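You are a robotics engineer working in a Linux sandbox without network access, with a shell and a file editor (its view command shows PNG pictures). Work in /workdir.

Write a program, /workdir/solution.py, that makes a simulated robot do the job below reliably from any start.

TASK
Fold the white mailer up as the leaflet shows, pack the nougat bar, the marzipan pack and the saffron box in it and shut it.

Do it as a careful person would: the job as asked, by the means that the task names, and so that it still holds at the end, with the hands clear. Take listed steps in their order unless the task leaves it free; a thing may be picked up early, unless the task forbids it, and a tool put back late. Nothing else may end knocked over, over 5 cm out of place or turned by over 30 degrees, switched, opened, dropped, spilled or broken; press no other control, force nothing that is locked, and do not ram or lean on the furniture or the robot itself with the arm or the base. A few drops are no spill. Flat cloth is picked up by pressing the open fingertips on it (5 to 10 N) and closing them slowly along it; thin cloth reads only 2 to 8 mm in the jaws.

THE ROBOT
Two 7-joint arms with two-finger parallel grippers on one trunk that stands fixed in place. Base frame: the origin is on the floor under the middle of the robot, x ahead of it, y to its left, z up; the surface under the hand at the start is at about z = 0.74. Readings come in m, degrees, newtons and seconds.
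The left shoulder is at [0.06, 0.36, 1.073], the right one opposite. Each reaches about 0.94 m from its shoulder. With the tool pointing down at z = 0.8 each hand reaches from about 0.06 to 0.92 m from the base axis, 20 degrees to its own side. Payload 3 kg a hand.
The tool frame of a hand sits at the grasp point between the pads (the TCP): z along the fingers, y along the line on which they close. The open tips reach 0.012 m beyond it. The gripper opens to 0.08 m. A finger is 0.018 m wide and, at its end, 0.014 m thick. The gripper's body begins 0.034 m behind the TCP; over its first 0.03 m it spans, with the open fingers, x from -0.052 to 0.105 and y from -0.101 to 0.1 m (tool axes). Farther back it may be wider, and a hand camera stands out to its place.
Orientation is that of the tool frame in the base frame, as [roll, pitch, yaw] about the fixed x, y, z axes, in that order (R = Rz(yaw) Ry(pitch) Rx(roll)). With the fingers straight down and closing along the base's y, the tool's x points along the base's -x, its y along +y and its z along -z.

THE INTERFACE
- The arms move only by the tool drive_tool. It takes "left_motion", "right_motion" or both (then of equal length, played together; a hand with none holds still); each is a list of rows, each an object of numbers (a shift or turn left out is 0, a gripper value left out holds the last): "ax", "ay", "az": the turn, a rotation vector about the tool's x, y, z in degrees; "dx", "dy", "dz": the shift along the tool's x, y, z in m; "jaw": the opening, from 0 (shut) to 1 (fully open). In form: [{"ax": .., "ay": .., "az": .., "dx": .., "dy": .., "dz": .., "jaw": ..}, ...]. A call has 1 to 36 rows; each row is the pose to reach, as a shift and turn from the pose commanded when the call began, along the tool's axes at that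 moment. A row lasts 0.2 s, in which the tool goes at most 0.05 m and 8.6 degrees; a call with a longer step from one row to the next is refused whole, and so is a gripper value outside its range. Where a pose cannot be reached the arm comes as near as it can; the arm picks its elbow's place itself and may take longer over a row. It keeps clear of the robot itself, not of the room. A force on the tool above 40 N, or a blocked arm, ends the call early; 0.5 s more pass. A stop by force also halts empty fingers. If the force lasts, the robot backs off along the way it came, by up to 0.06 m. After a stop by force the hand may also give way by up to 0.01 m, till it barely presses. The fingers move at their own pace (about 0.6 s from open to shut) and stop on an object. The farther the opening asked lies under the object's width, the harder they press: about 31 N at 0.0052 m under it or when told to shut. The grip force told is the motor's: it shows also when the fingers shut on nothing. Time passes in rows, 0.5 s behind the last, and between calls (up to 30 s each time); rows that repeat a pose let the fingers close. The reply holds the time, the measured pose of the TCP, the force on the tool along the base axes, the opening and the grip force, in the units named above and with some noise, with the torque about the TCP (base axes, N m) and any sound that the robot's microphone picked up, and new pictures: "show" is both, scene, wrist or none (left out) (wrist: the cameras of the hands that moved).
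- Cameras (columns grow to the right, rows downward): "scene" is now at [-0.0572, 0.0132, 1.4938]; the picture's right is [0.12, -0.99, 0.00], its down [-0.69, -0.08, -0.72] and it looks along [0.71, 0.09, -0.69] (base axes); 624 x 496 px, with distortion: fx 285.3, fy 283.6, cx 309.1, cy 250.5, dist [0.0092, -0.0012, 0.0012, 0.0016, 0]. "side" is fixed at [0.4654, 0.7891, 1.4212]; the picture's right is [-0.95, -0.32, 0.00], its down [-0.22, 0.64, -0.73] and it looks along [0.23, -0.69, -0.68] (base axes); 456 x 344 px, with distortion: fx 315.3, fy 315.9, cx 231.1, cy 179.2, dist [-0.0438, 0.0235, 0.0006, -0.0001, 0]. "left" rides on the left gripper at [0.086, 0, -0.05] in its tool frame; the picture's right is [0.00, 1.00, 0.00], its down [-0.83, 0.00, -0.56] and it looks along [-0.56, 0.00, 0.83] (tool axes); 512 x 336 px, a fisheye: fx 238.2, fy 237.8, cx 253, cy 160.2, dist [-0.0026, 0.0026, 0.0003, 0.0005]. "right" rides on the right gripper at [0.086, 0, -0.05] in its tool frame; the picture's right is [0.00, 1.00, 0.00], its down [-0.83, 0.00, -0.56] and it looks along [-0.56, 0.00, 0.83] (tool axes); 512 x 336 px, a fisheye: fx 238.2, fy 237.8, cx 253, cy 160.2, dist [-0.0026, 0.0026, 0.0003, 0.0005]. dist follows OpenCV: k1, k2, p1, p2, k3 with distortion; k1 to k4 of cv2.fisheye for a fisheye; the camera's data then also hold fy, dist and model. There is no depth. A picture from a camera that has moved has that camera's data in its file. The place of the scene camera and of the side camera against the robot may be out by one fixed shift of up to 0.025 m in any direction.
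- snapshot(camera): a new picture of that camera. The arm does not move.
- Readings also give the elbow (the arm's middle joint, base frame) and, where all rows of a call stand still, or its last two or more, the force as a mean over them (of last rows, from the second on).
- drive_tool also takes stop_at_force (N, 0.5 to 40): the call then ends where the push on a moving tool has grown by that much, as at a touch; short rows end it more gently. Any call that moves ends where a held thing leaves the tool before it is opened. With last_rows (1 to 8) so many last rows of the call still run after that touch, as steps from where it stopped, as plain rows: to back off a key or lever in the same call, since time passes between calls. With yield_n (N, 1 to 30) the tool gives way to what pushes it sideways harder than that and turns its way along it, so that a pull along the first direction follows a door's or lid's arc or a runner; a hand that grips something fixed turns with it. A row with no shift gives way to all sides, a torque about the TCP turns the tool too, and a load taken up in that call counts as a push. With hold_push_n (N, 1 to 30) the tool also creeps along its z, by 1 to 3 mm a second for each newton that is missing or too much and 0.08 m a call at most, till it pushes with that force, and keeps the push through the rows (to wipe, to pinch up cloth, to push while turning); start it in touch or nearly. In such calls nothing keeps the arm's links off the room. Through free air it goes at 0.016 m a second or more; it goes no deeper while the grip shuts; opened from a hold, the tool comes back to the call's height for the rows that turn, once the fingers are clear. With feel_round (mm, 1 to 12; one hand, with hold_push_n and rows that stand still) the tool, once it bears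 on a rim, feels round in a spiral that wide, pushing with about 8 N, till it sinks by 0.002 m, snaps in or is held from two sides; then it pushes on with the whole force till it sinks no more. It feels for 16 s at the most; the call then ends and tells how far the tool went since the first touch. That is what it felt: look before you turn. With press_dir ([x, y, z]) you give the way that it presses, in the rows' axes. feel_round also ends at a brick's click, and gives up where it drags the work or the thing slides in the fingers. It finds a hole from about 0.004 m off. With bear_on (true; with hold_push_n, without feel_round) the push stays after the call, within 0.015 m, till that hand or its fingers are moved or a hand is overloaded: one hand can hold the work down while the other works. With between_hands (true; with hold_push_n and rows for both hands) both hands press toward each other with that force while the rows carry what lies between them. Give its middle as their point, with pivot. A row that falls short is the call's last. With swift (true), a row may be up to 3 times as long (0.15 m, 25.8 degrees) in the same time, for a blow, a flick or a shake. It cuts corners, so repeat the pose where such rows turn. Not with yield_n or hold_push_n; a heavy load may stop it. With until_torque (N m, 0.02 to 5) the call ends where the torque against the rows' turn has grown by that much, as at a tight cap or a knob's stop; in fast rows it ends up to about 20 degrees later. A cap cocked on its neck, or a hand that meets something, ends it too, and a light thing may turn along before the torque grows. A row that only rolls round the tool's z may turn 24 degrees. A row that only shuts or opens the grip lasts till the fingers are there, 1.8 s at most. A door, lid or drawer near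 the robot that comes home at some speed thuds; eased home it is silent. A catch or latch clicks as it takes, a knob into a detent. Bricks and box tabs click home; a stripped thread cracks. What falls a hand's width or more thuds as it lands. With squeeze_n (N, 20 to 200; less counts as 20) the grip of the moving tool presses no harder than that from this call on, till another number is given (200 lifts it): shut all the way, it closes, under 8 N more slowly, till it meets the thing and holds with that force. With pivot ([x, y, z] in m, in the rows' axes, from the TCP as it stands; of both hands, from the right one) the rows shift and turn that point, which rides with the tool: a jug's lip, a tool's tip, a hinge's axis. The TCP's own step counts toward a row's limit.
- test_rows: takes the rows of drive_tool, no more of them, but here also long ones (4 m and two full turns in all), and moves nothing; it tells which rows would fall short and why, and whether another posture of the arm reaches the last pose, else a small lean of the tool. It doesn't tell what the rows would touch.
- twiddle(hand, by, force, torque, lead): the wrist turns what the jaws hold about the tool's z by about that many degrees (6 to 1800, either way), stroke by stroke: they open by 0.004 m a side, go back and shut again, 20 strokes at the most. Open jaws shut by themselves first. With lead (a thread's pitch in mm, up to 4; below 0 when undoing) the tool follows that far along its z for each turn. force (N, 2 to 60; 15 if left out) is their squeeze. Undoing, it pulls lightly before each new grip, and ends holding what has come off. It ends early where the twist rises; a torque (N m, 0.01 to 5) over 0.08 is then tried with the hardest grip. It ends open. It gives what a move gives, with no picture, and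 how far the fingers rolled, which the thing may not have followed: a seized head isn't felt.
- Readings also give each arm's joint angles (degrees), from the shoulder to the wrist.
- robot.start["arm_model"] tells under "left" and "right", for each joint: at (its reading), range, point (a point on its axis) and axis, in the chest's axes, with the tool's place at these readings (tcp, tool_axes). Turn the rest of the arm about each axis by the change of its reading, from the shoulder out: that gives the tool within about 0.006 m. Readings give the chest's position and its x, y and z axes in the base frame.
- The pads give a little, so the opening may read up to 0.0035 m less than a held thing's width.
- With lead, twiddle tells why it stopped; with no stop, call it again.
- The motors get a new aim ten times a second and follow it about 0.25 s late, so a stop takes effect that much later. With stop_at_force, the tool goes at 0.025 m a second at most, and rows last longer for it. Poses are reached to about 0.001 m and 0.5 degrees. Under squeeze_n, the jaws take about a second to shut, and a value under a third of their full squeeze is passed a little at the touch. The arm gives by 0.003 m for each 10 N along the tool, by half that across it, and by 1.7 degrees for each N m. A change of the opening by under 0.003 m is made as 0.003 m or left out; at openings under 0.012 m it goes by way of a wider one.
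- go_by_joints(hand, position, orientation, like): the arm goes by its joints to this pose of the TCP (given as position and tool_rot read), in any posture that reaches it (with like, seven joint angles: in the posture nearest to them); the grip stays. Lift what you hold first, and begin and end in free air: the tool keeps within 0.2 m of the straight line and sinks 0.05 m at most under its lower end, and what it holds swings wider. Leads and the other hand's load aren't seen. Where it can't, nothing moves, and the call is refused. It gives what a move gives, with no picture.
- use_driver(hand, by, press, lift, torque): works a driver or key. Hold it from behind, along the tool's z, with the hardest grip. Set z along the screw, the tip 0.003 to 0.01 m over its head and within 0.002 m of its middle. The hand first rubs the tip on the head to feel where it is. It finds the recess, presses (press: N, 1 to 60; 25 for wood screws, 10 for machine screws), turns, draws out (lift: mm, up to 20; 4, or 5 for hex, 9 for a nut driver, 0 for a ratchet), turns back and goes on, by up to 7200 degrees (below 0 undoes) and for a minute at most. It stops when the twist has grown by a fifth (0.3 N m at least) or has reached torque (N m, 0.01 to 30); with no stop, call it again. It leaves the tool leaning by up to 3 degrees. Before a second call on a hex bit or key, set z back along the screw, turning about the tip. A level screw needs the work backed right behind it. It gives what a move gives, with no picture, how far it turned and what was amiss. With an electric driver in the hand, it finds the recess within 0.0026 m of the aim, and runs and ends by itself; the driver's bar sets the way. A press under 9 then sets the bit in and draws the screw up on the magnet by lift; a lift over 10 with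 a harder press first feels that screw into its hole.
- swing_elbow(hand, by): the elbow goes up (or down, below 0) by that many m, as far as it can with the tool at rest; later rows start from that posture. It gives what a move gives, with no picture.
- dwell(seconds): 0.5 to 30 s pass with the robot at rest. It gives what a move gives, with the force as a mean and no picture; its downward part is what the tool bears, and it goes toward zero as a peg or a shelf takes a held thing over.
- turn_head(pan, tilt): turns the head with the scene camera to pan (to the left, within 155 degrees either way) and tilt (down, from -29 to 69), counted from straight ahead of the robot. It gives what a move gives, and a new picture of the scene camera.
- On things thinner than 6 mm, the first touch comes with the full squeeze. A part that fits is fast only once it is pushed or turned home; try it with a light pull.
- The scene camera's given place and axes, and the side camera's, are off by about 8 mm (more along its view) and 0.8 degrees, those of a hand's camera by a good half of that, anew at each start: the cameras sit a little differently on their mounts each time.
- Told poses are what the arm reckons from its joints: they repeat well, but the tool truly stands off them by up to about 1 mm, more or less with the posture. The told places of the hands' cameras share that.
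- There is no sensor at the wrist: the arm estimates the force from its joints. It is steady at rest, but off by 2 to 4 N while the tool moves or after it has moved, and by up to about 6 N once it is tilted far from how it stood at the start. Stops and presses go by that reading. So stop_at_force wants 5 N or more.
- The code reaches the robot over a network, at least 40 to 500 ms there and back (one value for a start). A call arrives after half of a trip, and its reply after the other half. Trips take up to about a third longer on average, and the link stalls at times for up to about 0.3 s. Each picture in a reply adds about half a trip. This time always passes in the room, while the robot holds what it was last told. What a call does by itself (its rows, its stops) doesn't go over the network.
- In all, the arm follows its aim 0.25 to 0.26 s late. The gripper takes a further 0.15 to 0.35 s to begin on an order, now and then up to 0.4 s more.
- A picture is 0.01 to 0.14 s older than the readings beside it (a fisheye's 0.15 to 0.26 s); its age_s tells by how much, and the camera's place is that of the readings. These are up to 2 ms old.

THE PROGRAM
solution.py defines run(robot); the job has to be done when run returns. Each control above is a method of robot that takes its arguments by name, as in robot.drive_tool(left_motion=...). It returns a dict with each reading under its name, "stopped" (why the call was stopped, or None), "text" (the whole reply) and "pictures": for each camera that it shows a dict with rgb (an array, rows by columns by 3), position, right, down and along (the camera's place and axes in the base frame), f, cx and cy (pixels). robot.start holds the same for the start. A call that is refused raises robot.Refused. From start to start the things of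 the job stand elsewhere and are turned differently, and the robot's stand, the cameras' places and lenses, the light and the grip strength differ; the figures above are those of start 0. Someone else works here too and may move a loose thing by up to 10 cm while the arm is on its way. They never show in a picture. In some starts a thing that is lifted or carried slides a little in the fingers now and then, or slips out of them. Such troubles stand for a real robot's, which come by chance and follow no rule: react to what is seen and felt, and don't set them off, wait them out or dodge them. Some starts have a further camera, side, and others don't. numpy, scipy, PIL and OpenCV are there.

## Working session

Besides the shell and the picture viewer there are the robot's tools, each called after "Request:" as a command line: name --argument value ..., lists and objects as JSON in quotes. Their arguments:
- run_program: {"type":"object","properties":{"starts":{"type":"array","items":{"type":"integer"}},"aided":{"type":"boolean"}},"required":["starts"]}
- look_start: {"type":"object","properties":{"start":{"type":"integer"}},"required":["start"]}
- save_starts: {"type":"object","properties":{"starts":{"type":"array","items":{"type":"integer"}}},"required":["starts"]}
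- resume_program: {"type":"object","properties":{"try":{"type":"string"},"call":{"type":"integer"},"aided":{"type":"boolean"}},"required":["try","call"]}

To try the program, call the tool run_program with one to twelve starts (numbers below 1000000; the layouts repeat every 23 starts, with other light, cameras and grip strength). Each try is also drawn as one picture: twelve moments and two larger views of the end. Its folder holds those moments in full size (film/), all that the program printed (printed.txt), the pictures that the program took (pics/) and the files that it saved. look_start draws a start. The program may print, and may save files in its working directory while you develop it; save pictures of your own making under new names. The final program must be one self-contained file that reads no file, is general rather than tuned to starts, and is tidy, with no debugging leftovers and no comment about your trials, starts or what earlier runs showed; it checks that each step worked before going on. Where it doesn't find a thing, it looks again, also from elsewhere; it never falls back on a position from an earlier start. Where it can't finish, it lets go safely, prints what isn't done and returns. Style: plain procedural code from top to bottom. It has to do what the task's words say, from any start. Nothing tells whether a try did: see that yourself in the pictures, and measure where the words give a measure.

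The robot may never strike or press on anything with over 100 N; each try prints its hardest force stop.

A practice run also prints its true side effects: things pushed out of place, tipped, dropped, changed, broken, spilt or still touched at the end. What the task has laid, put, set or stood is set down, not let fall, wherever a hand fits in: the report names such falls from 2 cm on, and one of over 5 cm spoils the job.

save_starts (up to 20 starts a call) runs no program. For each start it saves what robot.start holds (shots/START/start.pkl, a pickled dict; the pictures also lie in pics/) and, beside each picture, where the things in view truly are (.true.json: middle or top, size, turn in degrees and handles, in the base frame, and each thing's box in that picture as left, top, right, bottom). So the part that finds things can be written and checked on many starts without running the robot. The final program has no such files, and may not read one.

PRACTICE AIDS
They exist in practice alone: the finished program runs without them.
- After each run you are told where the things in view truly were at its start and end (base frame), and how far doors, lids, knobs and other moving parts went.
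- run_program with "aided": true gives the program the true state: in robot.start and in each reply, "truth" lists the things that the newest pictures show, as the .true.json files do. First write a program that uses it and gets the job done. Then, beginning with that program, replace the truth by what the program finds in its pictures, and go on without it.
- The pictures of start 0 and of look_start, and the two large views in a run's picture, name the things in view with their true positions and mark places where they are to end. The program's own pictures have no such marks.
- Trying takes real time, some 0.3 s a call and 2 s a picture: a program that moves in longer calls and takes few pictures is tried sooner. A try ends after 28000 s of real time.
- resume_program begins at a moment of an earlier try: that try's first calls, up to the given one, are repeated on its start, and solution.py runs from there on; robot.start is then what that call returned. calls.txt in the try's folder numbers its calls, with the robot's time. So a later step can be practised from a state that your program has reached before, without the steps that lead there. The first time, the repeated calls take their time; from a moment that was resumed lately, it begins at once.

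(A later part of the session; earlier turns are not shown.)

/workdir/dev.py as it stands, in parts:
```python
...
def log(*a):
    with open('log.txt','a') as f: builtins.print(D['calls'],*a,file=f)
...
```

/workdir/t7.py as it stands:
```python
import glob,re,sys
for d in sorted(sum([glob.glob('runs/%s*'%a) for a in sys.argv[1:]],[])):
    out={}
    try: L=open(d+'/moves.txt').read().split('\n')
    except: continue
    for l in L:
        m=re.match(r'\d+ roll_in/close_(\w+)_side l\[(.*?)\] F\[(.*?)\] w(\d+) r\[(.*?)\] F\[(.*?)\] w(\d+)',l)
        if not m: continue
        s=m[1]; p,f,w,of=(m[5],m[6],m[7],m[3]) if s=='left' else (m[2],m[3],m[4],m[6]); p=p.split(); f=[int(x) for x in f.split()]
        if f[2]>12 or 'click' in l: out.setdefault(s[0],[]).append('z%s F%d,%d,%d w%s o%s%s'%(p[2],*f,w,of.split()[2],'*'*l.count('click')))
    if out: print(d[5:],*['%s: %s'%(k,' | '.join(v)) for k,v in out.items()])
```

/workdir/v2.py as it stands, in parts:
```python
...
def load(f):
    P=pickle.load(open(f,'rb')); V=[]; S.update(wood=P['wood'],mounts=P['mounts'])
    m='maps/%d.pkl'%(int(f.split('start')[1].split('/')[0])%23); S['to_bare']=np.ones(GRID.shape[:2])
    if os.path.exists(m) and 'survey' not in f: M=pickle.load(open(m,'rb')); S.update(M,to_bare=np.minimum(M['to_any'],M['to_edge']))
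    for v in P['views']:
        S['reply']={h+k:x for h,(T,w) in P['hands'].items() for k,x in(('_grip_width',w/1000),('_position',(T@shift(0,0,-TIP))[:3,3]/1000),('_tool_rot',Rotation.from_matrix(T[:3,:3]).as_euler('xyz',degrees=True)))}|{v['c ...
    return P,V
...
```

Request:
run_program --starts '[70,72,74,75,79,80,85,86]' --aided true

```text
start 70: the program ran to its end; ended at 624 s after 310 calls; force stops 0; side effects: none; picture: runs/117_start70/film.png
truly, at the start (base frame, m): white mailer middle [0.532, 0.142, 0.741], turned -85.0 degrees; nougat bar middle [0.654, -0.223, 0.754], turned -86.0 degrees; white mailer inside top [0.536, 0.142, 0.743], turned -85.0 degrees; marzipan pack middle [0.57, -0.229, 0.755], turned -86.0 degrees; saffron box middle [0.485, -0.235, 0.754], turned -86.0 degrees; white mailer front wall middle [0.442, 0.134, 0.741], turned to 0.0 degrees (shut 90.0, open 0.0); white mailer back wall middle [0.622, 0.149, 0.741], turned to -0.0 degrees (shut 90.0, open 0.0); white mailer right outer wall middle [0.543, 0.01, 0.741], turned to -0.0 degrees (shut 90.0, open 0.0); white mailer right back ear middle [0.63, 0.03, 0.741], turned to 0.0 degrees (shut 90.0, open 0.0); goods tray middle [0.57, -0.229, 0.746], turned -86.0 degrees; white mailer right front ear middle [0.454, 0.015, 0.741], turned to -0.0 degrees (shut 90.0, open 0.0); white mailer right wall top middle [0.546, -0.026, 0.741], turned to 0.0 degrees (shut 90.0, open 0.0); white mailer left outer wall middle [0.521, 0.273, 0.741], turned to -0.0 degrees (shut 90.0, open 0.0); white mailer left back ear middle [0.61, 0.269, 0.741], turned to 0.0 degrees (shut 90.0, open 0.0); white mailer left front ear middle [0.433, 0.254, 0.741], turned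 to -0.0 degrees (shut 90.0, open 0.0); white mailer lid middle [0.71, 0.157, 0.741], turned to -0.0 degrees (shut 90.0, open 0.0)
truly, at the end (base frame, m): white mailer middle [0.594, 0.076, 0.741], turned -91.0 degrees; nougat bar middle [0.599, 0.074, 0.769], turned -91.0 degrees; white mailer inside top [0.598, 0.076, 0.743], turned -91.0 degrees; marzipan pack middle [0.598, 0.11, 0.752], turned 179.0 degrees; saffron box middle [0.587, 0.038, 0.751], turned 180.0 degrees; white mailer right wall top middle [0.592, -0.019, 0.808], turned to 91.2 degrees (shut 90.0, open 0.0); white mailer lid middle [0.594, 0.076, 0.806], turned to 91.3 degrees (shut 90.0, open 0.0); white mailer right lid wing middle [0.593, -0.011, 0.781], turned to 89.1 degrees (shut 90.0, open 0.0); white mailer right inner wall middle [0.592, -0.015, 0.775], turned to 88.2 degrees (shut 90.0, open 0.0); white mailer right outer wall middle [0.592, -0.022, 0.775], turned to 89.6 degrees (shut 90.0, open 0.0); white mailer right front ear middle [0.56, -0.018, 0.774], turned to 89.5 degrees (shut 90.0, open 0.0); white mailer right back ear middle [0.623, -0.02, 0.773], turned to 89.5 degrees (shut 90.0, open 0.0); white mailer front wall middle [0.537, 0.077, 0.775], turned to 89.3 degrees (shut 90.0, open 0.0); white mailer tuck flap middle [0.54, 0.077, 0.774], turned to 88.3 degrees (shut 90.0, open 0.0); white mailer back wall middle [0.65, 0.075, 0.775], turned to 91.1 degrees (shut 90.0, open 0.0); white mailer left wall top middle [0.596, 0.171, 0.809], turned to 89.8 degrees (shut 90.0, open 0.0)
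truly, parts that move: white mailer front wall turns from 90 (shut) to 0 (open) degrees: 0 at the start, 0 to 150.6 on the way, 89.3 at the end; white mailer back wall turns from 90 (shut) to 0 (open) degrees: -0 at the start, -0 to 92.3 on the way, 91.1 at the end; white mailer right outer wall turns from 90 (shut) to 0 (open) degrees: -0 at the start, -0 to 90 on the way, 89.6 at the end; white mailer right back ear turns from 90 (shut) to 0 (open) degrees: 0 at the start, 0 to 172 on the way, 89.5 at the end; white mailer right front ear turns from 90 (shut) to 0 (open) degrees: -0 at the start, -31.9 to 167.1 on the way, 89.5 at the end; white mailer right wall top turns from 90 (shut) to 0 (open) degrees: 0 at the start, 0 to 98.3 on the way, 91.2 at the end; white mailer left outer wall turns from 90 (shut) to 0 (open) degrees: -0 at the start, -0 to 90.4 on the way, 89.6 at the end; white mailer left back ear turns from 90 (shut) to 0 (open) degrees: 0 at the start, 0 to 122.1 on the way, 89.5 at the end
solution.py:1674: UserWarning: Optimal rotation is not uniquely or poorly defined for the given sets of vectors.
  P,Q=np.array(P),np.array(Q); R=Rotation.align_vectors(Q-Q.mean(0),P-P.mean(0))[0].as_matrix()

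start 72: the program ran to its end; ended at 608 s after 301 calls; force stops 0; side effects: none; picture: runs/117_start72/film.png
truly, at the start (base frame, m): white mailer middle [0.572, 0.283, 0.741], turned -124.0 degrees; nougat bar middle [0.518, -0.031, 0.754], turned 44.0 degrees; white mailer inside top [0.575, 0.281, 0.743], turned -124.0 degrees; marzipan pack middle [0.577, -0.092, 0.755], turned 44.0 degrees; saffron box middle [0.637, -0.152, 0.754], turned 44.0 degrees; goods tray middle [0.577, -0.092, 0.746], turned 44.0 degrees; white mailer front wall middle [0.497, 0.333, 0.741], turned to 0.0 degrees (shut 90.0, open 0.0); white mailer right front ear middle [0.432, 0.232, 0.741], turned to -0.0 degrees (shut 90.0, open 0.0); white mailer right outer wall middle [0.499, 0.173, 0.741], turned to -0.0 degrees (shut 90.0, open 0.0); white mailer left front ear middle [0.564, 0.432, 0.741], turned to -0.0 degrees (shut 90.0, open 0.0); white mailer back wall middle [0.647, 0.233, 0.741], turned to -0.0 degrees (shut 90.0, open 0.0); white mailer right wall top middle [0.478, 0.143, 0.741], turned to 0.0 degrees (shut 90.0, open 0.0); white mailer left outer wall middle [0.645, 0.393, 0.741], turned to -0.0 degrees (shut 90.0, open 0.0); white mailer right back ear middle [0.579, 0.134, 0.741], turned to 0.0 degrees (shut 90.0, open 0.0); white mailer right inner wall middle [0.458, 0.113, 0.741], turned to 0.0 degrees (shut 90.0, open 0.0); white mailer left wall top middle [0.665, 0.424, 0.741], turned to 0.0 degrees (shut 90.0, open 0.0)
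truly, at the end (base frame, m): white mailer middle [0.518, 0.214, 0.741], turned -82.0 degrees; nougat bar middle [0.523, 0.214, 0.769], turned 99.0 degrees; white mailer inside top [0.521, 0.214, 0.743], turned -82.0 degrees; white mailer left wall top middle [0.504, 0.308, 0.809], turned to 90.0 degrees (shut 90.0, open 0.0); white mailer lid middle [0.518, 0.214, 0.806], turned to 91.1 degrees (shut 90.0, open 0.0); white mailer left lid wing middle [0.506, 0.3, 0.782], turned to 89.1 degrees (shut 90.0, open 0.0); white mailer left inner wall middle [0.504, 0.304, 0.776], turned to 89.4 degrees (shut 90.0, open 0.0); white mailer left outer wall middle [0.503, 0.311, 0.775], turned to 89.6 degrees (shut 90.0, open 0.0); white mailer left front ear middle [0.472, 0.303, 0.774], turned to 89.5 degrees (shut 90.0, open 0.0); white mailer left back ear middle [0.534, 0.312, 0.773], turned to 89.5 degrees (shut 90.0, open 0.0); white mailer tuck flap middle [0.464, 0.206, 0.774], turned to 88.6 degrees (shut 90.0, open 0.0); white mailer front wall middle [0.461, 0.205, 0.775], turned to 89.2 degrees (shut 90.0, open 0.0); white mailer back wall middle [0.573, 0.222, 0.775], turned to 91.1 degrees (shut 90.0, open 0.0); white mailer right wall top middle [0.531, 0.119, 0.808], turned to 92.2 degrees (shut 90.0, open 0.0); white mailer right lid wing middle [0.531, 0.127, 0.782], turned to 89.1 degrees (shut 90.0, open 0.0); white mailer right inner wall middle [0.531, 0.123, 0.775], turned to 87.2 degrees (shut 90.0, open 0.0)
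truly, parts that move: white mailer front wall turns from 90 (shut) to 0 (open) degrees: 0 at the start, 0 to 152.1 on the way, 89.2 at the end; white mailer right front ear turns from 90 (shut) to 0 (open) degrees: -0 at the start, -36.8 to 172 on the way, 89.5 at the end; white mailer right outer wall turns from 90 (shut) to 0 (open) degrees: -0 at the start, -0 to 90.4 on the way, 89.6 at the end; white mailer left front ear turns from 90 (shut) to 0 (open) degrees: -0 at the start, -36.8 to 163.9 on the way, 89.5 at the end; white mailer back wall turns from 90 (shut) to 0 (open) degrees: -0 at the start, -0 to 91.1 on the way, 91.1 at the end; white mailer right wall top turns from 90 (shut) to 0 (open) degrees: 0 at the start, 0 to 98.1 on the way, 92.2 at the end; white mailer left outer wall turns from 90 (shut) to 0 (open) degrees: -0 at the start, -0 to 90.4 on the way, 89.6 at the end; white mailer right back ear turns from 90 (shut) to 0 (open) degrees: 0 at the start, 0 to 172 on the way, 89.5 at the end

start 74: the program ran to its end; ended at 730 s after 307 calls; force stops 0; side effects: none; picture: runs/117_start74/film.png
truly, at the start (base frame, m): white mailer middle [0.532, 0.056, 0.741], turned -58.0 degrees; nougat bar middle [0.739, -0.361, 0.754], turned -122.0 degrees; white mailer inside top [0.535, 0.058, 0.743], turned -58.0 degrees; marzipan pack middle [0.666, -0.316, 0.755], turned -122.0 degrees; saffron box middle [0.594, -0.271, 0.754], turned -122.0 degrees; white mailer back wall middle [0.608, 0.104, 0.741], turned to -0.0 degrees (shut 90.0, open 0.0); white mailer left back ear middle [0.543, 0.205, 0.741], turned to 0.0 degrees (shut 90.0, open 0.0); white mailer left outer wall middle [0.461, 0.167, 0.741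], turned to -0.0 degrees (shut 90.0, open 0.0); white mailer lid middle [0.683, 0.151, 0.741], turned to -0.0 degrees (shut 90.0, open 0.0); white mailer left lid wing middle [0.623, 0.246, 0.741], turned to 0.0 degrees (shut 90.0, open 0.0); white mailer left wall top middle [0.442, 0.199, 0.741], turned to 0.0 degrees (shut 90.0, open 0.0); white mailer front wall middle [0.456, 0.008, 0.741], turned to 0.0 degrees (shut 90.0, open 0.0); white mailer right back ear middle [0.671, 0.002, 0.741], turned to 0.0 degrees (shut 90.0, open 0.0); white mailer left front ear middle [0.393, 0.11, 0.741], turned to -0.0 degrees (shut 90.0, open 0.0); white mailer left inner wall middle [0.422, 0.229, 0.741], turned to 0.0 degrees (shut 90.0, open 0.0); white mailer right outer wall middle [0.602, -0.056, 0.741], turned to -0.0 degrees (shut 90.0, open 0.0)
truly, at the end (base frame, m): white mailer middle [0.594, 0.075, 0.741], turned -90.0 degrees; white mailer inside top [0.598, 0.075, 0.743], turned -90.0 degrees; marzipan pack middle [0.596, 0.108, 0.752], turned 178.0 degrees; saffron box middle [0.586, 0.035, 0.751], turned -179.0 degrees; white mailer right wall top middle [0.594, -0.02, 0.808], turned to 90.7 degrees (shut 90.0, open 0.0); white mailer lid middle [0.594, 0.075, 0.806], turned to 91.4 degrees (shut 90.0, open 0.0); white mailer right lid wing middle [0.595, -0.012, 0.781], turned to 89.1 degrees (shut 90.0, open 0.0); white mailer right inner wall middle [0.594, -0.016, 0.775], turned to 88.7 degrees (shut 90.0, open 0.0); white mailer right outer wall middle [0.594, -0.023, 0.775], turned to 89.6 degrees (shut 90.0, open 0.0); white mailer right front ear middle [0.562, -0.02, 0.774], turned to 89.5 degrees (shut 90.0, open 0.0); white mailer right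 back ear middle [0.624, -0.02, 0.773], turned to 89.5 degrees (shut 90.0, open 0.0); white mailer front wall middle [0.537, 0.075, 0.775], turned to 89.3 degrees (shut 90.0, open 0.0); white mailer tuck flap middle [0.54, 0.075, 0.774], turned to 88.3 degrees (shut 90.0, open 0.0); white mailer back wall middle [0.649, 0.076, 0.775], turned to 91.1 degrees (shut 90.0, open 0.0); white mailer left wall top middle [0.593, 0.171, 0.809], turned to 89.4 degrees (shut 90.0, open 0.0); white mailer left lid wing middle [0.595, 0.163, 0.781], turned to 89.1 degrees (shut 90.0, open 0.0)
truly, parts that move: white mailer back wall turns from 90 (shut) to 0 (open) degrees: -0 at the start, -0 to 91.3 on the way, 91.1 at the end; white mailer left back ear turns from 90 (shut) to 0 (open) degrees: 0 at the start, 0 to 121.1 on the way, 89.5 at the end; white mailer left outer wall turns from 90 (shut) to 0 (open) degrees: -0 at the start, -0 to 90.4 on the way, 89.6 at the end; white mailer lid turns from 90 (shut) to 0 (open) degrees: -0 at the start, -88.3 to 91.4 on the way, 91.4 at the end; white mailer left lid wing turns from 90 (shut) to 0 (open) degrees: 0 at the start, -0.2 to 90 on the way, 89.1 at the end; white mailer left wall top turns from 90 (shut) to 0 (open) degrees: 0 at the start, 0 to 98.5 on the way, 89.4 at the end; white mailer front wall turns from 90 (shut) to 0 (open) degrees: 0 at the start, 0 to 151.5 on the way, 89.3 at the end; white mailer right back ear turns from 90 (shut) to 0 (open) degrees: 0 at the start, 0 to 172 on the way, 89.5 at the end

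start 75: the program ran to its end; ended at 754 s after 323 calls; force stops 0; side effects: none; picture: runs/117_start75/film.png
truly, at the start (base frame, m): white mailer middle [0.555, 0.249, 0.741], turned -98.0 degrees; nougat bar middle [0.699, -0.276, 0.754], turned -156.0 degrees; white mailer inside top [0.559, 0.249, 0.743], turned -98.0 degrees; marzipan pack middle [0.664, -0.198, 0.755], turned -156.0 degrees; saffron box middle [0.629, -0.12, 0.754], turned -156.0 degrees; white mailer front wall middle [0.466, 0.261, 0.741], turned to 0.0 degrees (shut 90.0, open 0.0); white mailer right front ear middle [0.451, 0.142, 0.741], turned to -0.0 degrees (shut 90.0, open 0.0); white mailer right outer wall middle [0.538, 0.118, 0.741], turned to -0.0 degrees (shut 90.0, open 0.0); white mailer right wall top middle [0.533, 0.082, 0.741], turned to 0.0 degrees (shut 90.0, open 0.0); white mailer left front ear middle [0.483, 0.38, 0.741], turned to -0.0 degrees (shut 90.0, open 0.0); goods tray middle [0.664, -0.198, 0.746], turned -156.0 degrees; white mailer back wall middle [0.644, 0.237, 0.741], turned to -0.0 degrees (shut 90.0, open 0.0); white mailer right inner wall middle [0.528, 0.046, 0.741], turned to 0.0 degrees (shut 90.0, open 0.0); white mailer right back ear middle [0.627, 0.118, 0.741], turned to 0.0 degrees (shut 90.0, open 0.0); white mailer left outer wall middle [0.572, 0.38, 0.741], turned to -0.0 degrees (shut 90.0, open 0.0); white mailer left wall top middle [0.577, 0.416, 0.741], turned to 0.0 degrees (shut 90.0, open 0.0)
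truly, at the end (base frame, m): white mailer middle [0.585, 0.128, 0.741], turned -92.0 degrees; nougat bar middle [0.589, 0.127, 0.769], turned -93.0 degrees; white mailer inside top [0.589, 0.128, 0.743], turned -92.0 degrees; marzipan pack middle [0.589, 0.161, 0.752], turned 178.0 degrees; saffron box middle [0.578, 0.089, 0.751], turned 179.0 degrees; white mailer left wall top middle [0.588, 0.223, 0.809], turned to 88.7 degrees (shut 90.0, open 0.0); white mailer lid middle [0.585, 0.128, 0.807], turned to 90.5 degrees (shut 90.0, open 0.0); white mailer left lid wing middle [0.589, 0.215, 0.782], turned to 89.1 degrees (shut 90.0, open 0.0); white mailer left inner wall middle [0.588, 0.219, 0.776], turned to 90.6 degrees (shut 90.0, open 0.0); white mailer left outer wall middle [0.588, 0.226, 0.775], turned to 89.6 degrees (shut 90.0, open 0.0); white mailer left front ear middle [0.557, 0.224, 0.774], turned to 89.5 degrees (shut 90.0, open 0.0); white mailer left back ear middle [0.619, 0.222, 0.773], turned to 89.5 degrees (shut 90.0, open 0.0); white mailer tuck flap middle [0.531, 0.13, 0.775], turned to 89.1 degrees (shut 90.0, open 0.0); white mailer front wall middle [0.528, 0.13, 0.775], turned to 89.3 degrees (shut 90.0, open 0.0); white mailer back wall middle [0.641, 0.126, 0.775], turned to 91.1 degrees (shut 90.0, open 0.0); white mailer right wall top middle [0.581, 0.033, 0.808], turned to 90.6 degrees (shut 90.0, open 0.0)
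truly, parts that move: white mailer front wall turns from 90 (shut) to 0 (open) degrees: 0 at the start, 0 to 152.1 on the way, 89.3 at the end; white mailer right front ear turns from 90 (shut) to 0 (open) degrees: -0 at the start, -36.6 to 170.4 on the way, 89.5 at the end; white mailer right outer wall turns from 90 (shut) to 0 (open) degrees: -0 at the start, -0 to 90.4 on the way, 89.6 at the end; white mailer right wall top turns from 90 (shut) to 0 (open) degrees: 0 at the start, 0 to 98.3 on the way, 90.6 at the end; white mailer left front ear turns from 90 (shut) to 0 (open) degrees: -0 at the start, -36.6 to 161.3 on the way, 89.5 at the end; white mailer back wall turns from 90 (shut) to 0 (open) degrees: -0 at the start, -0 to 91.7 on the way, 91.1 at the end; white mailer right inner wall turns from 90 (shut) to 0 (open) degrees: 0 at the start, 0 to 107.4 on the way, 88.8 at the end; white mailer right back ear turns from 90 (shut) to 0 (open) degrees: 0 at the start, 0 to 172 on the way, 89.5 at the end

start 79: the program ran to its end; ended at 641 s after 305 calls; force stops 0; side effects: none; picture: runs/117_start79/film.png
truly, at the start (base frame, m): white mailer middle [0.677, 0.221, 0.741], turned -47.0 degrees; nougat bar middle [0.84, -0.095, 0.754], turned -40.0 degrees; white mailer inside top [0.68, 0.224, 0.743], turned -47.0 degrees; marzipan pack middle [0.785, -0.16, 0.755], turned -40.0 degrees; saffron box middle [0.73, -0.224, 0.754], turned -40.0 degrees; white mailer left front ear middle [0.531, 0.249, 0.741], turned to -0.0 degrees (shut 90.0, open 0.0); white mailer left wall top middle [0.562, 0.345, 0.741], turned to -0.0 degrees (shut 90.0, open 0.0); white mailer left inner wall middle [0.538, 0.371, 0.741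], turned to 0.0 degrees (shut 90.0, open 0.0); white mailer left outer wall middle [0.587, 0.318, 0.741], turned to -0.0 degrees (shut 90.0, open 0.0); white mailer front wall middle [0.611, 0.16, 0.741], turned to 0.0 degrees (shut 90.0, open 0.0); white mailer left back ear middle [0.661, 0.369, 0.741], turned to 0.0 degrees (shut 90.0, open 0.0); goods tray middle [0.785, -0.16, 0.746], turned -40.0 degrees; white mailer back wall middle [0.743, 0.282, 0.741], turned to -0.0 degrees (shut 90.0, open 0.0); white mailer right front ear middle [0.694, 0.073, 0.741], turned to -0.0 degrees (shut 90.0, open 0.0); white mailer left lid wing middle [0.732, 0.424, 0.741], turned to 0.0 degrees (shut 90.0, open 0.0)
truly, at the end (base frame, m): white mailer middle [0.571, 0.101, 0.741], turned -93.0 degrees; nougat bar middle [0.574, 0.103, 0.769], turned 86.0 degrees; white mailer inside top [0.575, 0.1, 0.743], turned -93.0 degrees; marzipan pack middle [0.574, 0.134, 0.752], turned -4.0 degrees; saffron box middle [0.56, 0.062, 0.751], turned -2.0 degrees; white mailer right wall top middle [0.566, 0.005, 0.809], turned to 90.2 degrees (shut 90.0, open 0.0); white mailer lid middle [0.571, 0.101, 0.807], turned to 90.5 degrees (shut 90.0, open 0.0); white mailer right lid wing middle [0.567, 0.013, 0.782], turned to 89.1 degrees (shut 90.0, open 0.0); white mailer right inner wall middle [0.566, 0.009, 0.776], turned to 89.2 degrees (shut 90.0, open 0.0); white mailer right outer wall middle [0.566, 0.002, 0.775], turned to 89.6 degrees (shut 90.0, open 0.0); white mailer right front ear middle [0.534, 0.007, 0.774], turned to 89.5 degrees (shut 90.0, open 0.0); white mailer right back ear middle [0.597, 0.004, 0.773], turned to 89.5 degrees (shut 90.0, open 0.0); white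 mailer tuck flap middle [0.517, 0.103, 0.775], turned to 89.1 degrees (shut 90.0, open 0.0); white mailer front wall middle [0.514, 0.103, 0.775], turned to 89.2 degrees (shut 90.0, open 0.0); white mailer back wall middle [0.626, 0.098, 0.775], turned to 91.1 degrees (shut 90.0, open 0.0); white mailer left wall top middle [0.575, 0.196, 0.809], turned to 90.2 degrees (shut 90.0, open 0.0)
truly, parts that move: white mailer left front ear turns from 90 (shut) to 0 (open) degrees: -0 at the start, -36.8 to 164.7 on the way, 89.5 at the end; white mailer left wall top turns from 90 (shut) to 0 (open) degrees: -0 at the start, -0 to 97.8 on the way, 90.2 at the end; white mailer left inner wall turns from 90 (shut) to 0 (open) degrees: 0 at the start, 0 to 106 on the way, 89.2 at the end; white mailer left outer wall turns from 90 (shut) to 0 (open) degrees: -0 at the start, -0.2 to 90.4 on the way, 89.6 at the end; white mailer front wall turns from 90 (shut) to 0 (open) degrees: 0 at the start, 0 to 152.1 on the way, 89.2 at the end; white mailer left back ear turns from 90 (shut) to 0 (open) degrees: 0 at the start, 0 to 121.6 on the way, 89.5 at the end; white mailer back wall turns from 90 (shut) to 0 (open) degrees: -0 at the start, -0 to 92.3 on the way, 91.1 at the end; white mailer right front ear turns from 90 (shut) to 0 (open) degrees: -0 at the start, -36.8 to 172 on the way, 89.5 at the end

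start 80: the program ran to its end; ended at 590 s after 303 calls; force stops 0; side effects: none; picture: runs/117_start80/film.png
truly, at the start (base frame, m): white mailer middle [0.582, -0.038, 0.741], turned 39.0 degrees; nougat bar middle [0.558, -0.394, 0.754], turned 138.0 degrees; white mailer inside top [0.58, -0.035, 0.743], turned 39.0 degrees; marzipan pack middle [0.615, -0.331, 0.755], turned 138.0 degrees; saffron box middle [0.673, -0.269, 0.754], turned 138.0 degrees; white mailer right back ear middle [0.62, 0.106, 0.741], turned to 0.0 degrees (shut 90.0, open 0.0); white mailer right outer wall middle [0.685, 0.045, 0.741], turned to -0.0 degrees (shut 90.0, open 0.0); white mailer right wall top middle [0.714, 0.068, 0.741], turned to 0.0 degrees (shut 90.0, open 0.0); white mailer right lid wing middle [0.558, 0.171, 0.741], turned to 0.0 degrees (shut 90.0, open 0.0); white mailer right inner wall middle [0.742, 0.09, 0.741], turned to 0.0 degrees (shut 90.0, open 0.0); goods tray middle [0.615, -0.331, 0.746], turned 138.0 degrees; white mailer back wall middle [0.526, 0.032, 0.741], turned to -0.0 degrees (shut 90.0, open 0.0); white mailer lid middle [0.47, 0.101, 0.741], turned to -0.0 degrees (shut 90.0, open 0.0); white mailer right front ear middle [0.731, -0.032, 0.741], turned to -0.0 degrees (shut 90.0, open 0.0); white mailer tuck flap middle [0.417, 0.167, 0.741], turned to -0.0 degrees (shut 90.0, open 0.0); white mailer front wall middle [0.638, -0.108, 0.741], turned to 0.0 degrees (shut 90.0, open 0.0)
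truly, at the end (base frame, m): white mailer middle [0.607, 0.018, 0.741], turned -92.0 degrees; nougat bar middle [0.614, 0.014, 0.769], turned -92.0 degrees; white mailer inside top [0.611, 0.018, 0.743], turned -92.0 degrees; marzipan pack middle [0.612, 0.052, 0.752], turned 179.0 degrees; saffron box middle [0.601, -0.022, 0.751], turned 179.0 degrees; white mailer right wall top middle [0.604, -0.077, 0.808], turned to 92.4 degrees (shut 90.0, open 0.0); white mailer lid middle [0.607, 0.018, 0.806], turned to 91.3 degrees (shut 90.0, open 0.0); white mailer right lid wing middle [0.605, -0.07, 0.781], turned to 89.1 degrees (shut 90.0, open 0.0); white mailer right inner wall middle [0.604, -0.074, 0.775], turned to 86.9 degrees (shut 90.0, open 0.0); white mailer right outer wall middle [0.604, -0.081, 0.775], turned to 89.6 degrees (shut 90.0, open 0.0); white mailer right front ear middle [0.572, -0.076, 0.774], turned to 89.5 degrees (shut 90.0, open 0.0); white mailer right back ear middle [0.634, -0.079, 0.773], turned to 89.5 degrees (shut 90.0, open 0.0); white mailer front wall middle [0.55, 0.02, 0.775], turned to 89.3 degrees (shut 90.0, open 0.0); white mailer tuck flap middle [0.553, 0.02, 0.774], turned to 88.3 degrees (shut 90.0, open 0.0); white mailer back wall middle [0.663, 0.016, 0.775], turned to 91.1 degrees (shut 90.0, open 0.0); white mailer left wall top middle [0.611, 0.113, 0.808], turned to 91.4 degrees (shut 90.0, open 0.0)
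truly, parts that move: white mailer right back ear turns from 90 (shut) to 0 (open) degrees: 0 at the start, 0 to 172 on the way, 89.5 at the end; white mailer right outer wall turns from 90 (shut) to 0 (open) degrees: -0 at the start, -0 to 90.3 on the way, 89.6 at the end; white mailer right wall top turns from 90 (shut) to 0 (open) degrees: 0 at the start, 0 to 98.3 on the way, 92.4 at the end; white mailer right lid wing turns from 90 (shut) to 0 (open) degrees: 0 at the start, 0 to 91.5 on the way, 89.1 at the end; white mailer right inner wall turns from 90 (shut) to 0 (open) degrees: 0 at the start, 0 to 99.9 on the way, 86.9 at the end; white mailer back wall turns from 90 (shut) to 0 (open) degrees: -0 at the start, -0 to 91.9 on the way, 91.1 at the end; white mailer lid turns from 90 (shut) to 0 (open) degrees: -0 at the start, -87.8 to 91.3 on the way, 91.3 at the end; white mailer right front ear turns from 90 (shut) to 0 (open) degrees: -0 at the start, -47.6 to 171.1 on the way, 89.5 at the end

start 85: the program ran to its end; ended at 610 s after 309 calls; force stops 0; side effects: none; picture: runs/117_start85/film.png
truly, at the start (base frame, m): white mailer middle [0.499, 0.045, 0.741], turned -124.0 degrees; nougat bar middle [0.481, -0.235, 0.754], turned 59.0 degrees; white mailer inside top [0.502, 0.043, 0.743], turned -124.0 degrees; marzipan pack middle [0.554, -0.279, 0.755], turned 59.0 degrees; saffron box middle [0.627, -0.322, 0.754], turned 59.0 degrees; white mailer front wall middle [0.425, 0.095, 0.741], turned to 0.0 degrees (shut 90.0, open 0.0); white mailer right front ear middle [0.358, -0.005, 0.741], turned to -0.0 degrees (shut 90.0, open 0.0); white mailer right outer wall middle [0.425, -0.064, 0.741], turned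 to -0.0 degrees (shut 90.0, open 0.0); white mailer right wall top middle [0.404, -0.095, 0.741], turned to 0.0 degrees (shut 90.0, open 0.0); goods tray middle [0.554, -0.279, 0.746], turned 59.0 degrees; white mailer right inner wall middle [0.384, -0.125, 0.741], turned to 0.0 degrees (shut 90.0, open 0.0); white mailer back wall middle [0.574, -0.005, 0.741], turned to -0.0 degrees (shut 90.0, open 0.0); white mailer right back ear middle [0.505, -0.104, 0.741], turned to 0.0 degrees (shut 90.0, open 0.0); white mailer left front ear middle [0.493, 0.194, 0.741], turned to -0.0 degrees (shut 90.0, open 0.0); white mailer left outer wall middle [0.573, 0.155, 0.741], turned to -0.0 degrees (shut 90.0, open 0.0); white mailer left wall top middle [0.594, 0.185, 0.741], turned to 0.0 degrees (shut 90.0, open 0.0)
truly, at the end (base frame, m): white mailer middle [0.548, 0.08, 0.741], turned -93.0 degrees; nougat bar middle [0.555, 0.08, 0.769], turned 87.0 degrees; white mailer inside top [0.552, 0.08, 0.743], turned -93.0 degrees; marzipan pack middle [0.552, 0.114, 0.752], turned -1.0 degrees; saffron box middle [0.54, 0.041, 0.751], turned -3.0 degrees; white mailer right wall top middle [0.543, -0.015, 0.808], turned to 90.9 degrees (shut 90.0, open 0.0); white mailer lid middle [0.548, 0.08, 0.807], turned to 90.7 degrees (shut 90.0, open 0.0); white mailer right lid wing middle [0.544, -0.007, 0.782], turned to 89.1 degrees (shut 90.0, open 0.0); white mailer right inner wall middle [0.543, -0.011, 0.775], turned to 88.5 degrees (shut 90.0, open 0.0); white mailer right outer wall middle [0.542, -0.018, 0.775], turned to 89.6 degrees (shut 90.0, open 0.0); white mailer right front ear middle [0.511, -0.013, 0.774], turned to 89.5 degrees (shut 90.0, open 0.0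); white mailer right back ear middle [0.573, -0.016, 0.773], turned to 89.5 degrees (shut 90.0, open 0.0); white mailer tuck flap middle [0.494, 0.084, 0.775], turned to 88.9 degrees (shut 90.0, open 0.0); white mailer front wall middle [0.491, 0.084, 0.775], turned to 89.2 degrees (shut 90.0, open 0.0); white mailer back wall middle [0.604, 0.077, 0.775], turned to 91.1 degrees (shut 90.0, open 0.0); white mailer left wall top middle [0.553, 0.176, 0.809], turned to 90.2 degrees (shut 90.0, open 0.0)
truly, parts that move: white mailer front wall turns from 90 (shut) to 0 (open) degrees: 0 at the start, 0 to 151.9 on the way, 89.2 at the end; white mailer right front ear turns from 90 (shut) to 0 (open) degrees: -0 at the start, -35.9 to 169.3 on the way, 89.5 at the end; white mailer right outer wall turns from 90 (shut) to 0 (open) degrees: -0 at the start, -0 to 90.4 on the way, 89.6 at the end; white mailer right wall top turns from 90 (shut) to 0 (open) degrees: 0 at the start, 0 to 98.2 on the way, 90.9 at the end; white mailer right inner wall turns from 90 (shut) to 0 (open) degrees: 0 at the start, 0 to 109.5 on the way, 88.5 at the end; white mailer back wall turns from 90 (shut) to 0 (open) degrees: -0 at the start, -0 to 92 on the way, 91.1 at the end; white mailer right back ear turns from 90 (shut) to 0 (open) degrees: 0 at the start, 0 to 172 on the way, 89.5 at the end; white mailer left front ear turns from 90 (shut) to 0 (open) degrees: -0 at the start, -35.9 to 161.5 on the way, 89.5 at the end

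start 86: the program ran to its end; ended at 643 s after 302 calls; force stops 0; side effects: none; picture: runs/117_start86/film.png
truly, at the start (base frame, m): white mailer middle [0.501, 0.309, 0.741], turned -67.0 degrees; nougat bar middle [0.732, -0.16, 0.754], turned -103.0 degrees; white mailer inside top [0.505, 0.311, 0.743], turned -67.0 degrees; marzipan pack middle [0.649, -0.14, 0.755], turned -103.0 degrees; saffron box middle [0.566, -0.121, 0.754], turned -103.0 degrees; white mailer back wall middle [0.585, 0.344, 0.741], turned to -0.0 degrees (shut 90.0, open 0.0); goods tray middle [0.649, -0.14, 0.746], turned -103.0 degrees; white mailer left outer wall middle [0.45, 0.431, 0.741], turned to -0.0 degrees (shut 90.0, open 0.0); white mailer left back ear middle [0.537, 0.454, 0.741], turned to 0.0 degrees (shut 90.0, open 0.0); white mailer front wall middle [0.419, 0.274, 0.741], turned to 0.0 degrees (shut 90.0, open 0.0); white mailer left wall top middle [0.436, 0.465, 0.741], turned to 0.0 degrees (shut 90.0, open 0.0); white mailer left front ear middle [0.373, 0.386, 0.741], turned to -0.0 degrees (shut 90.0, open 0.0); white mailer lid middle [0.666, 0.378, 0.741], turned to -0.0 degrees (shut 90.0, open 0.0); white mailer right inner wall middle [0.581, 0.12, 0.741], turned to 0.0 degrees (shut 90.0, open 0.0); white mailer left lid wing middle [0.623, 0.481, 0.741], turned to 0.0 degrees (shut 90.0, open 0.0); white mailer left inner wall middle [0.422, 0.498, 0.741], turned to 0.0 degrees (shut 90.0, open 0.0)
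truly, at the end (base frame, m): white mailer middle [0.573, 0.125, 0.741], turned -91.0 degrees; nougat bar middle [0.577, 0.124, 0.769], turned -92.0 degrees; marzipan pack middle [0.577, 0.159, 0.752], turned 178.0 degrees; white mailer right wall top middle [0.571, 0.03, 0.808], turned to 91.5 degrees (shut 90.0, open 0.0); white mailer lid middle [0.574, 0.125, 0.807], turned to 90.6 degrees (shut 90.0, open 0.0); white mailer right lid wing middle [0.572, 0.038, 0.782], turned to 89.1 degrees (shut 90.0, open 0.0); white mailer right inner wall middle [0.571, 0.034, 0.775], turned to 87.8 degrees (shut 90.0, open 0.0); white mailer right outer wall middle [0.571, 0.027, 0.775], turned to 89.6 degrees (shut 90.0, open 0.0); white mailer right front ear middle [0.539, 0.031, 0.774], turned to 89.5 degrees (shut 90.0, open 0.0); white mailer right back ear middle [0.602, 0.029, 0.773], turned to 89.5 degrees (shut 90.0, open 0.0); white mailer tuck flap middle [0.52, 0.126, 0.775], turned to 89.0 degrees (shut 90.0, open 0.0); white mailer front wall middle [0.517, 0.127, 0.775], turned to 89.3 degrees (shut 90.0, open 0.0); white mailer back wall middle [0.629, 0.124, 0.775], turned to 91.1 degrees (shut 90.0, open 0.0); white mailer left wall top middle [0.576, 0.22, 0.808], turned to 90.6 degrees (shut 90.0, open 0.0); white mailer left lid wing middle [0.577, 0.212, 0.782], turned to 89.1 degrees (shut 90.0, open 0.0); white mailer left inner wall middle [0.576, 0.216, 0.775], turned to 88.8 degrees (shut 90.0, open 0.0)
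truly, parts that move: white mailer back wall turns from 90 (shut) to 0 (open) degrees: -0 at the start, -0 to 91.5 on the way, 91.1 at the end; white mailer left outer wall turns from 90 (shut) to 0 (open) degrees: -0 at the start, -0 to 90.4 on the way, 89.6 at the end; white mailer left back ear turns from 90 (shut) to 0 (open) degrees: 0 at the start, 0 to 123.3 on the way, 89.5 at the end; white mailer front wall turns from 90 (shut) to 0 (open) degrees: 0 at the start, 0 to 151.2 on the way, 89.3 at the end; white mailer left wall top turns from 90 (shut) to 0 (open) degrees: 0 at the start, 0 to 95.8 on the way, 90.6 at the end; white mailer left front ear turns from 90 (shut) to 0 (open) degrees: -0 at the start, -33.7 to 161.2 on the way, 89.5 at the end; white mailer lid turns from 90 (shut) to 0 (open) degrees: -0 at the start, -87.9 to 90.6 on the way, 90.6 at the end; white mailer right inner wall turns from 90 (shut) to 0 (open) degrees: 0 at the start, 0 to 105.8 on the way, 87.8 at the end
```

```bash
cd /workdir; ./lq 117 | grep -v -E ' (slide|plan|survey) ' | cut -c1-190; python3 t7.py 117 | cut -c1-200
```

```text
== 117_start70
279 tuck_wings FAIL 49/105 was [-1  0] 1 err [-1.2 -0.2] 1.5
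307 END
310 end l[-398  -83  280] F[0 0 1] w40 r[ 90 -12 215] F[-1  1  2] w0 box [ 0 -1  0] [0 0 0] | FW=89 L=91 TF=88 rW=89 mar[-34   3  12] saf[38 -6 11] nou[ 2  5 29]
== 117_start72
94 prebend_left ok 178/188 was [1 0] 0 err [ 0.2 -0.2] -0.2   FW=90 lFE=84(-3) lBE=62(+20)
274 tuck_wings ok 63/90 was [ 1 -4] -1 err [-4.7 -0.6] -0.2   rI=87(+3)
298 END
301 end l[-90 -16 214] F[ 0 -1  0] w0 r[538 -78 280] F[-2  0  1] w40 box [ 0 -1  0] [0 0 0] | FW=89 L=91 TF=89 lW=89 rW=89 nou[ 0  6 29]
== 117_start74
304 END
307 end l[-400  -74  280] F[ 1 -1  1] w40 r[ 89 -10 216] F[0 1 1] w0 box [ 0 -1  0] [0 0 0] | FW=89 L=91 TF=88 lW=89 rW=89 mar[-33   3  12] saf[40 -8 11] nou[ 1  5 29]
== 117_start75
215 good saffron box 0.63 [ 629 -120  754] (array([-1.1,  1.2]), -8)
296 tuck_wings ok 68/107 was [-3 -7] 2 err [-4.8 -1.1] 0.1
320 END
323 end l[-90 -11 216] F[-2  0  1] w0 r[459 -47 281] F[-3 -2  0] w40 box [-2  1  0] [0 0 0] | FW=89 L=90 TF=89 lW=89 mar[-33   3  12] saf[39 -6 11] nou[ 1  4 29]
== 117_start79
137 fold_right_ears ok 44/84 was [0 1] -0 err [-1.4  1.6] 0.2   FW=88 L=-55
302 END
305 end l[-396  -68  280] F[0 1 0] w40 r[ 90 -10 216] F[ 0  3 -3] w0 box [1 1 0] [0 0 0] | FW=89 L=90 TF=89 rW=89 mar[-34   2  12] saf[39 -9 11] nou[-3  3 29]
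== 117_start80
231 good nougat bar 0.73 [ 558 -394  754] (array([-0.3, -5.8]), 0)
242 lay_in ok 5/52 was [0 0] -0 err [ 0.9 -0.9] 0.1   FW=89 L=-55 rI=87(+3)
300 END
303 end l[-396 -104  280] F[-2 -1 -1] w40 r[ 91 -11 216] F[-1  0 -1] w0 box [ 1 -2  0] [0 0 0] | FW=89 L=91 TF=88 rI=87 rW=89 mar[-34   4  12] saf[40 -4 11] nou[ 3  7 29]
== 117_start85
306 END
309 end l[-398  -51  280] F[1 1 0] w40 r[ 91 -10 215] F[-1  0  0] w0 box [1 0 0] [0 0 0] | FW=89 L=91 TF=89 rW=89 mar[-34   2  12] saf[40 -6 11] nou[ 0  7 29]
== 117_start86
299 END
302 end l[-398  -65  280] F[ 0  1 -1] w40 r[ 90 -11 215] F[0 0 0] w0 box [-1  0  0] [0 0 0] | FW=89 L=91 TF=89 lW=89 rW=89 mar[-34   3  12] nou[ 1  4 29]
117_start70 l: z26 F-3,-5,34 w11 o-6 | z25 F2,3,3 w10 o1** r: z24 F1,-1,4 w10 o4**
117_start72 l: z26 F-1,-3,22 w10 o-5 | z26 F-3,-7,31 w10 o-5 | z25 F-4,-6,32 w9 o-4** r: z30 F-1,1,0 w9 o-1**
117_start74 l: z24 F1,1,0 w10 o-1** r: z24 F-2,1,4 w10 o2**
117_start75 l: z26 F-2,-4,22 w10 o-8 | z26 F-3,-7,31 w11 o-8 | z26 F1,-1,0 w9 o-2** r: z25 F0,1,3 w10 o-2**
117_start79 l: z29 F0,3,0 w20 o-1** | z24 F2,2,16 w11 o-8 r: z26 F1,7,29 w12 o-4 | z24 F-1,0,2 w10 o-1**
117_start80 l: z30 F1,1,0 w10 o1** | z24 F-1,-2,19 w10 o-4 r: z29 F-2,-1,0 w11 o-1** | z24 F-1,3,26 w10 o-2
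117_start85 l: z26 F-3,-5,24 w11 o-5 | z24 F0,1,3 w10 o0** r: z23 F-1,-1,4 w10 o-2**
117_start86 l: z24 F-3,-4,29 w10 o-7** r: z24 F-1,-1,2 w10 o-1**
```

```bash
cd /workdir && python3 - <<'P'
import glob,re
for f in sorted(glob.glob('runs/*/log.txt')):
    r=f.split('/')[1]
    if int(r[:3])<85: continue
    last={}
    for l in open(f):
        m=re.search(r'^(\d+) (\w+) (ok|FAIL) (\d+)/(\d+) was \[ *(-?\d+) +(-?\d+)\] (-?\d+)',l)
        if m and max(abs(int(m[6])),abs(int(m[7])))>24: print(r,m[0])
        m=re.search(r'^(\d+) good (\w+) \w+ [\d.]+ \[ *(-?\d+) +(-?\d+) +(\d+)\]',l)
        if m:
            p=(int(m[3]),int(m[4]))
            if m[2] in last and int(m[1])-last[m[2]][1]<=3 and max(abs(a-b) for a,b in zip(p,last[m[2]][0]))>8: print(r,m[0],'from',last[m[2]])
            last[m[2]]=(p,int(m[1]))
P
```

```text
096_start8 286 pinch_wings ok 117/201 was [33 34] 1
097_start14 257 pinch_wings ok 148/169 was [22 43] 0
097_start14 265 pinch_wings ok 152/214 was [30 35] 1
099_start16 274 shut_lid ok 52/63 was [ 0 32] -0
100_start6 183 slide FAIL 19/47 was [136 -28] 108
100_start6 186 slide FAIL 8/53 was [136 -28] 108
100_start6 189 slide FAIL 10/60 was [136 -28] 108
100_start6 192 slide FAIL 0/31 was [136 -28] 108
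102_start5 401 shut_lid ok 100/118 was [ 0 34] -1
102_start5 415 shut_lid ok 100/117 was [-2 32] 1
102_start5 429 shut_lid ok 99/117 was [ 2 36] -3
108_start41 295 tuck_flap FAIL 21/55 was [-5 27] -2
108_start41 302 shut_lid FAIL 34/75 was [-5 27] -3
108_start41 305 shut_lid ok 55/79 was [-5 27] -3
109_start41 284 tuck_wings ok 85/119 was [15 35] 13
109_start41 327 shut_lid FAIL 29/148 was [-6 66] 1
109_start41 330 shut_lid FAIL 12/69 was [-6 66] 1
109_start41 333 shut_lid FAIL 28/104 was [-6 66] 1
109_start41 336 shut_lid FAIL 7/19 was [-6 66] 1
115_start54 300 lay_in ok 115/147 was [37 16] 5
```

```bash
cd /workdir && python3 - <<'P'
import glob,re,json,collections
import numpy as np
nom={}
for k in range(23):
    d={}
    for f in glob.glob('shots/%d/**/*.true.json'%k,recursive=True):
        j=json.load(open(f)); j=j if isinstance(j,list) else j.get('things',j)
        for t in j:
            if 'centre' in t: d[t['name']]=np.array(t['centre'])*1000
    nom[k]=d
n=0
for f in sorted(glob.glob('runs/*/log.txt')):
    r=f.split('/')[1]
    if int(r[:3])<85: continue
    k=int(r.split('start')[1])%23; seen=set(); n+=1
    for l in open(f):
        m=re.search(r'^(\d+) good (\w+ \w+) [\d.]+ \[ *(-?\d+) +(-?\d+) +(\d+)\]',l)
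        if m and m[2] not in seen and m[2] in nom[k]:
            seen.add(m[2]); e=np.array([int(m[3]),int(m[4])])-nom[k][m[2]][:2]
            if abs(e).max()>6: print(r,m[1],m[2],e.round())
        m=re.search(r'^(\d+) survey \[ *(-?\d+) +(-?\d+)\]',l)
        if m and 'white mailer' in nom[k]:
            e=np.array([int(m[2]),int(m[3])])-nom[k]['white mailer'][:2]
            if abs(e).max()>6: print(r,m[1],'blank',e.round())
print(n)
P
grep -il 'someone\|other person' runs/*/calls.txt runs/*/printed.txt 2>/dev/null | head
```

```text
79
```

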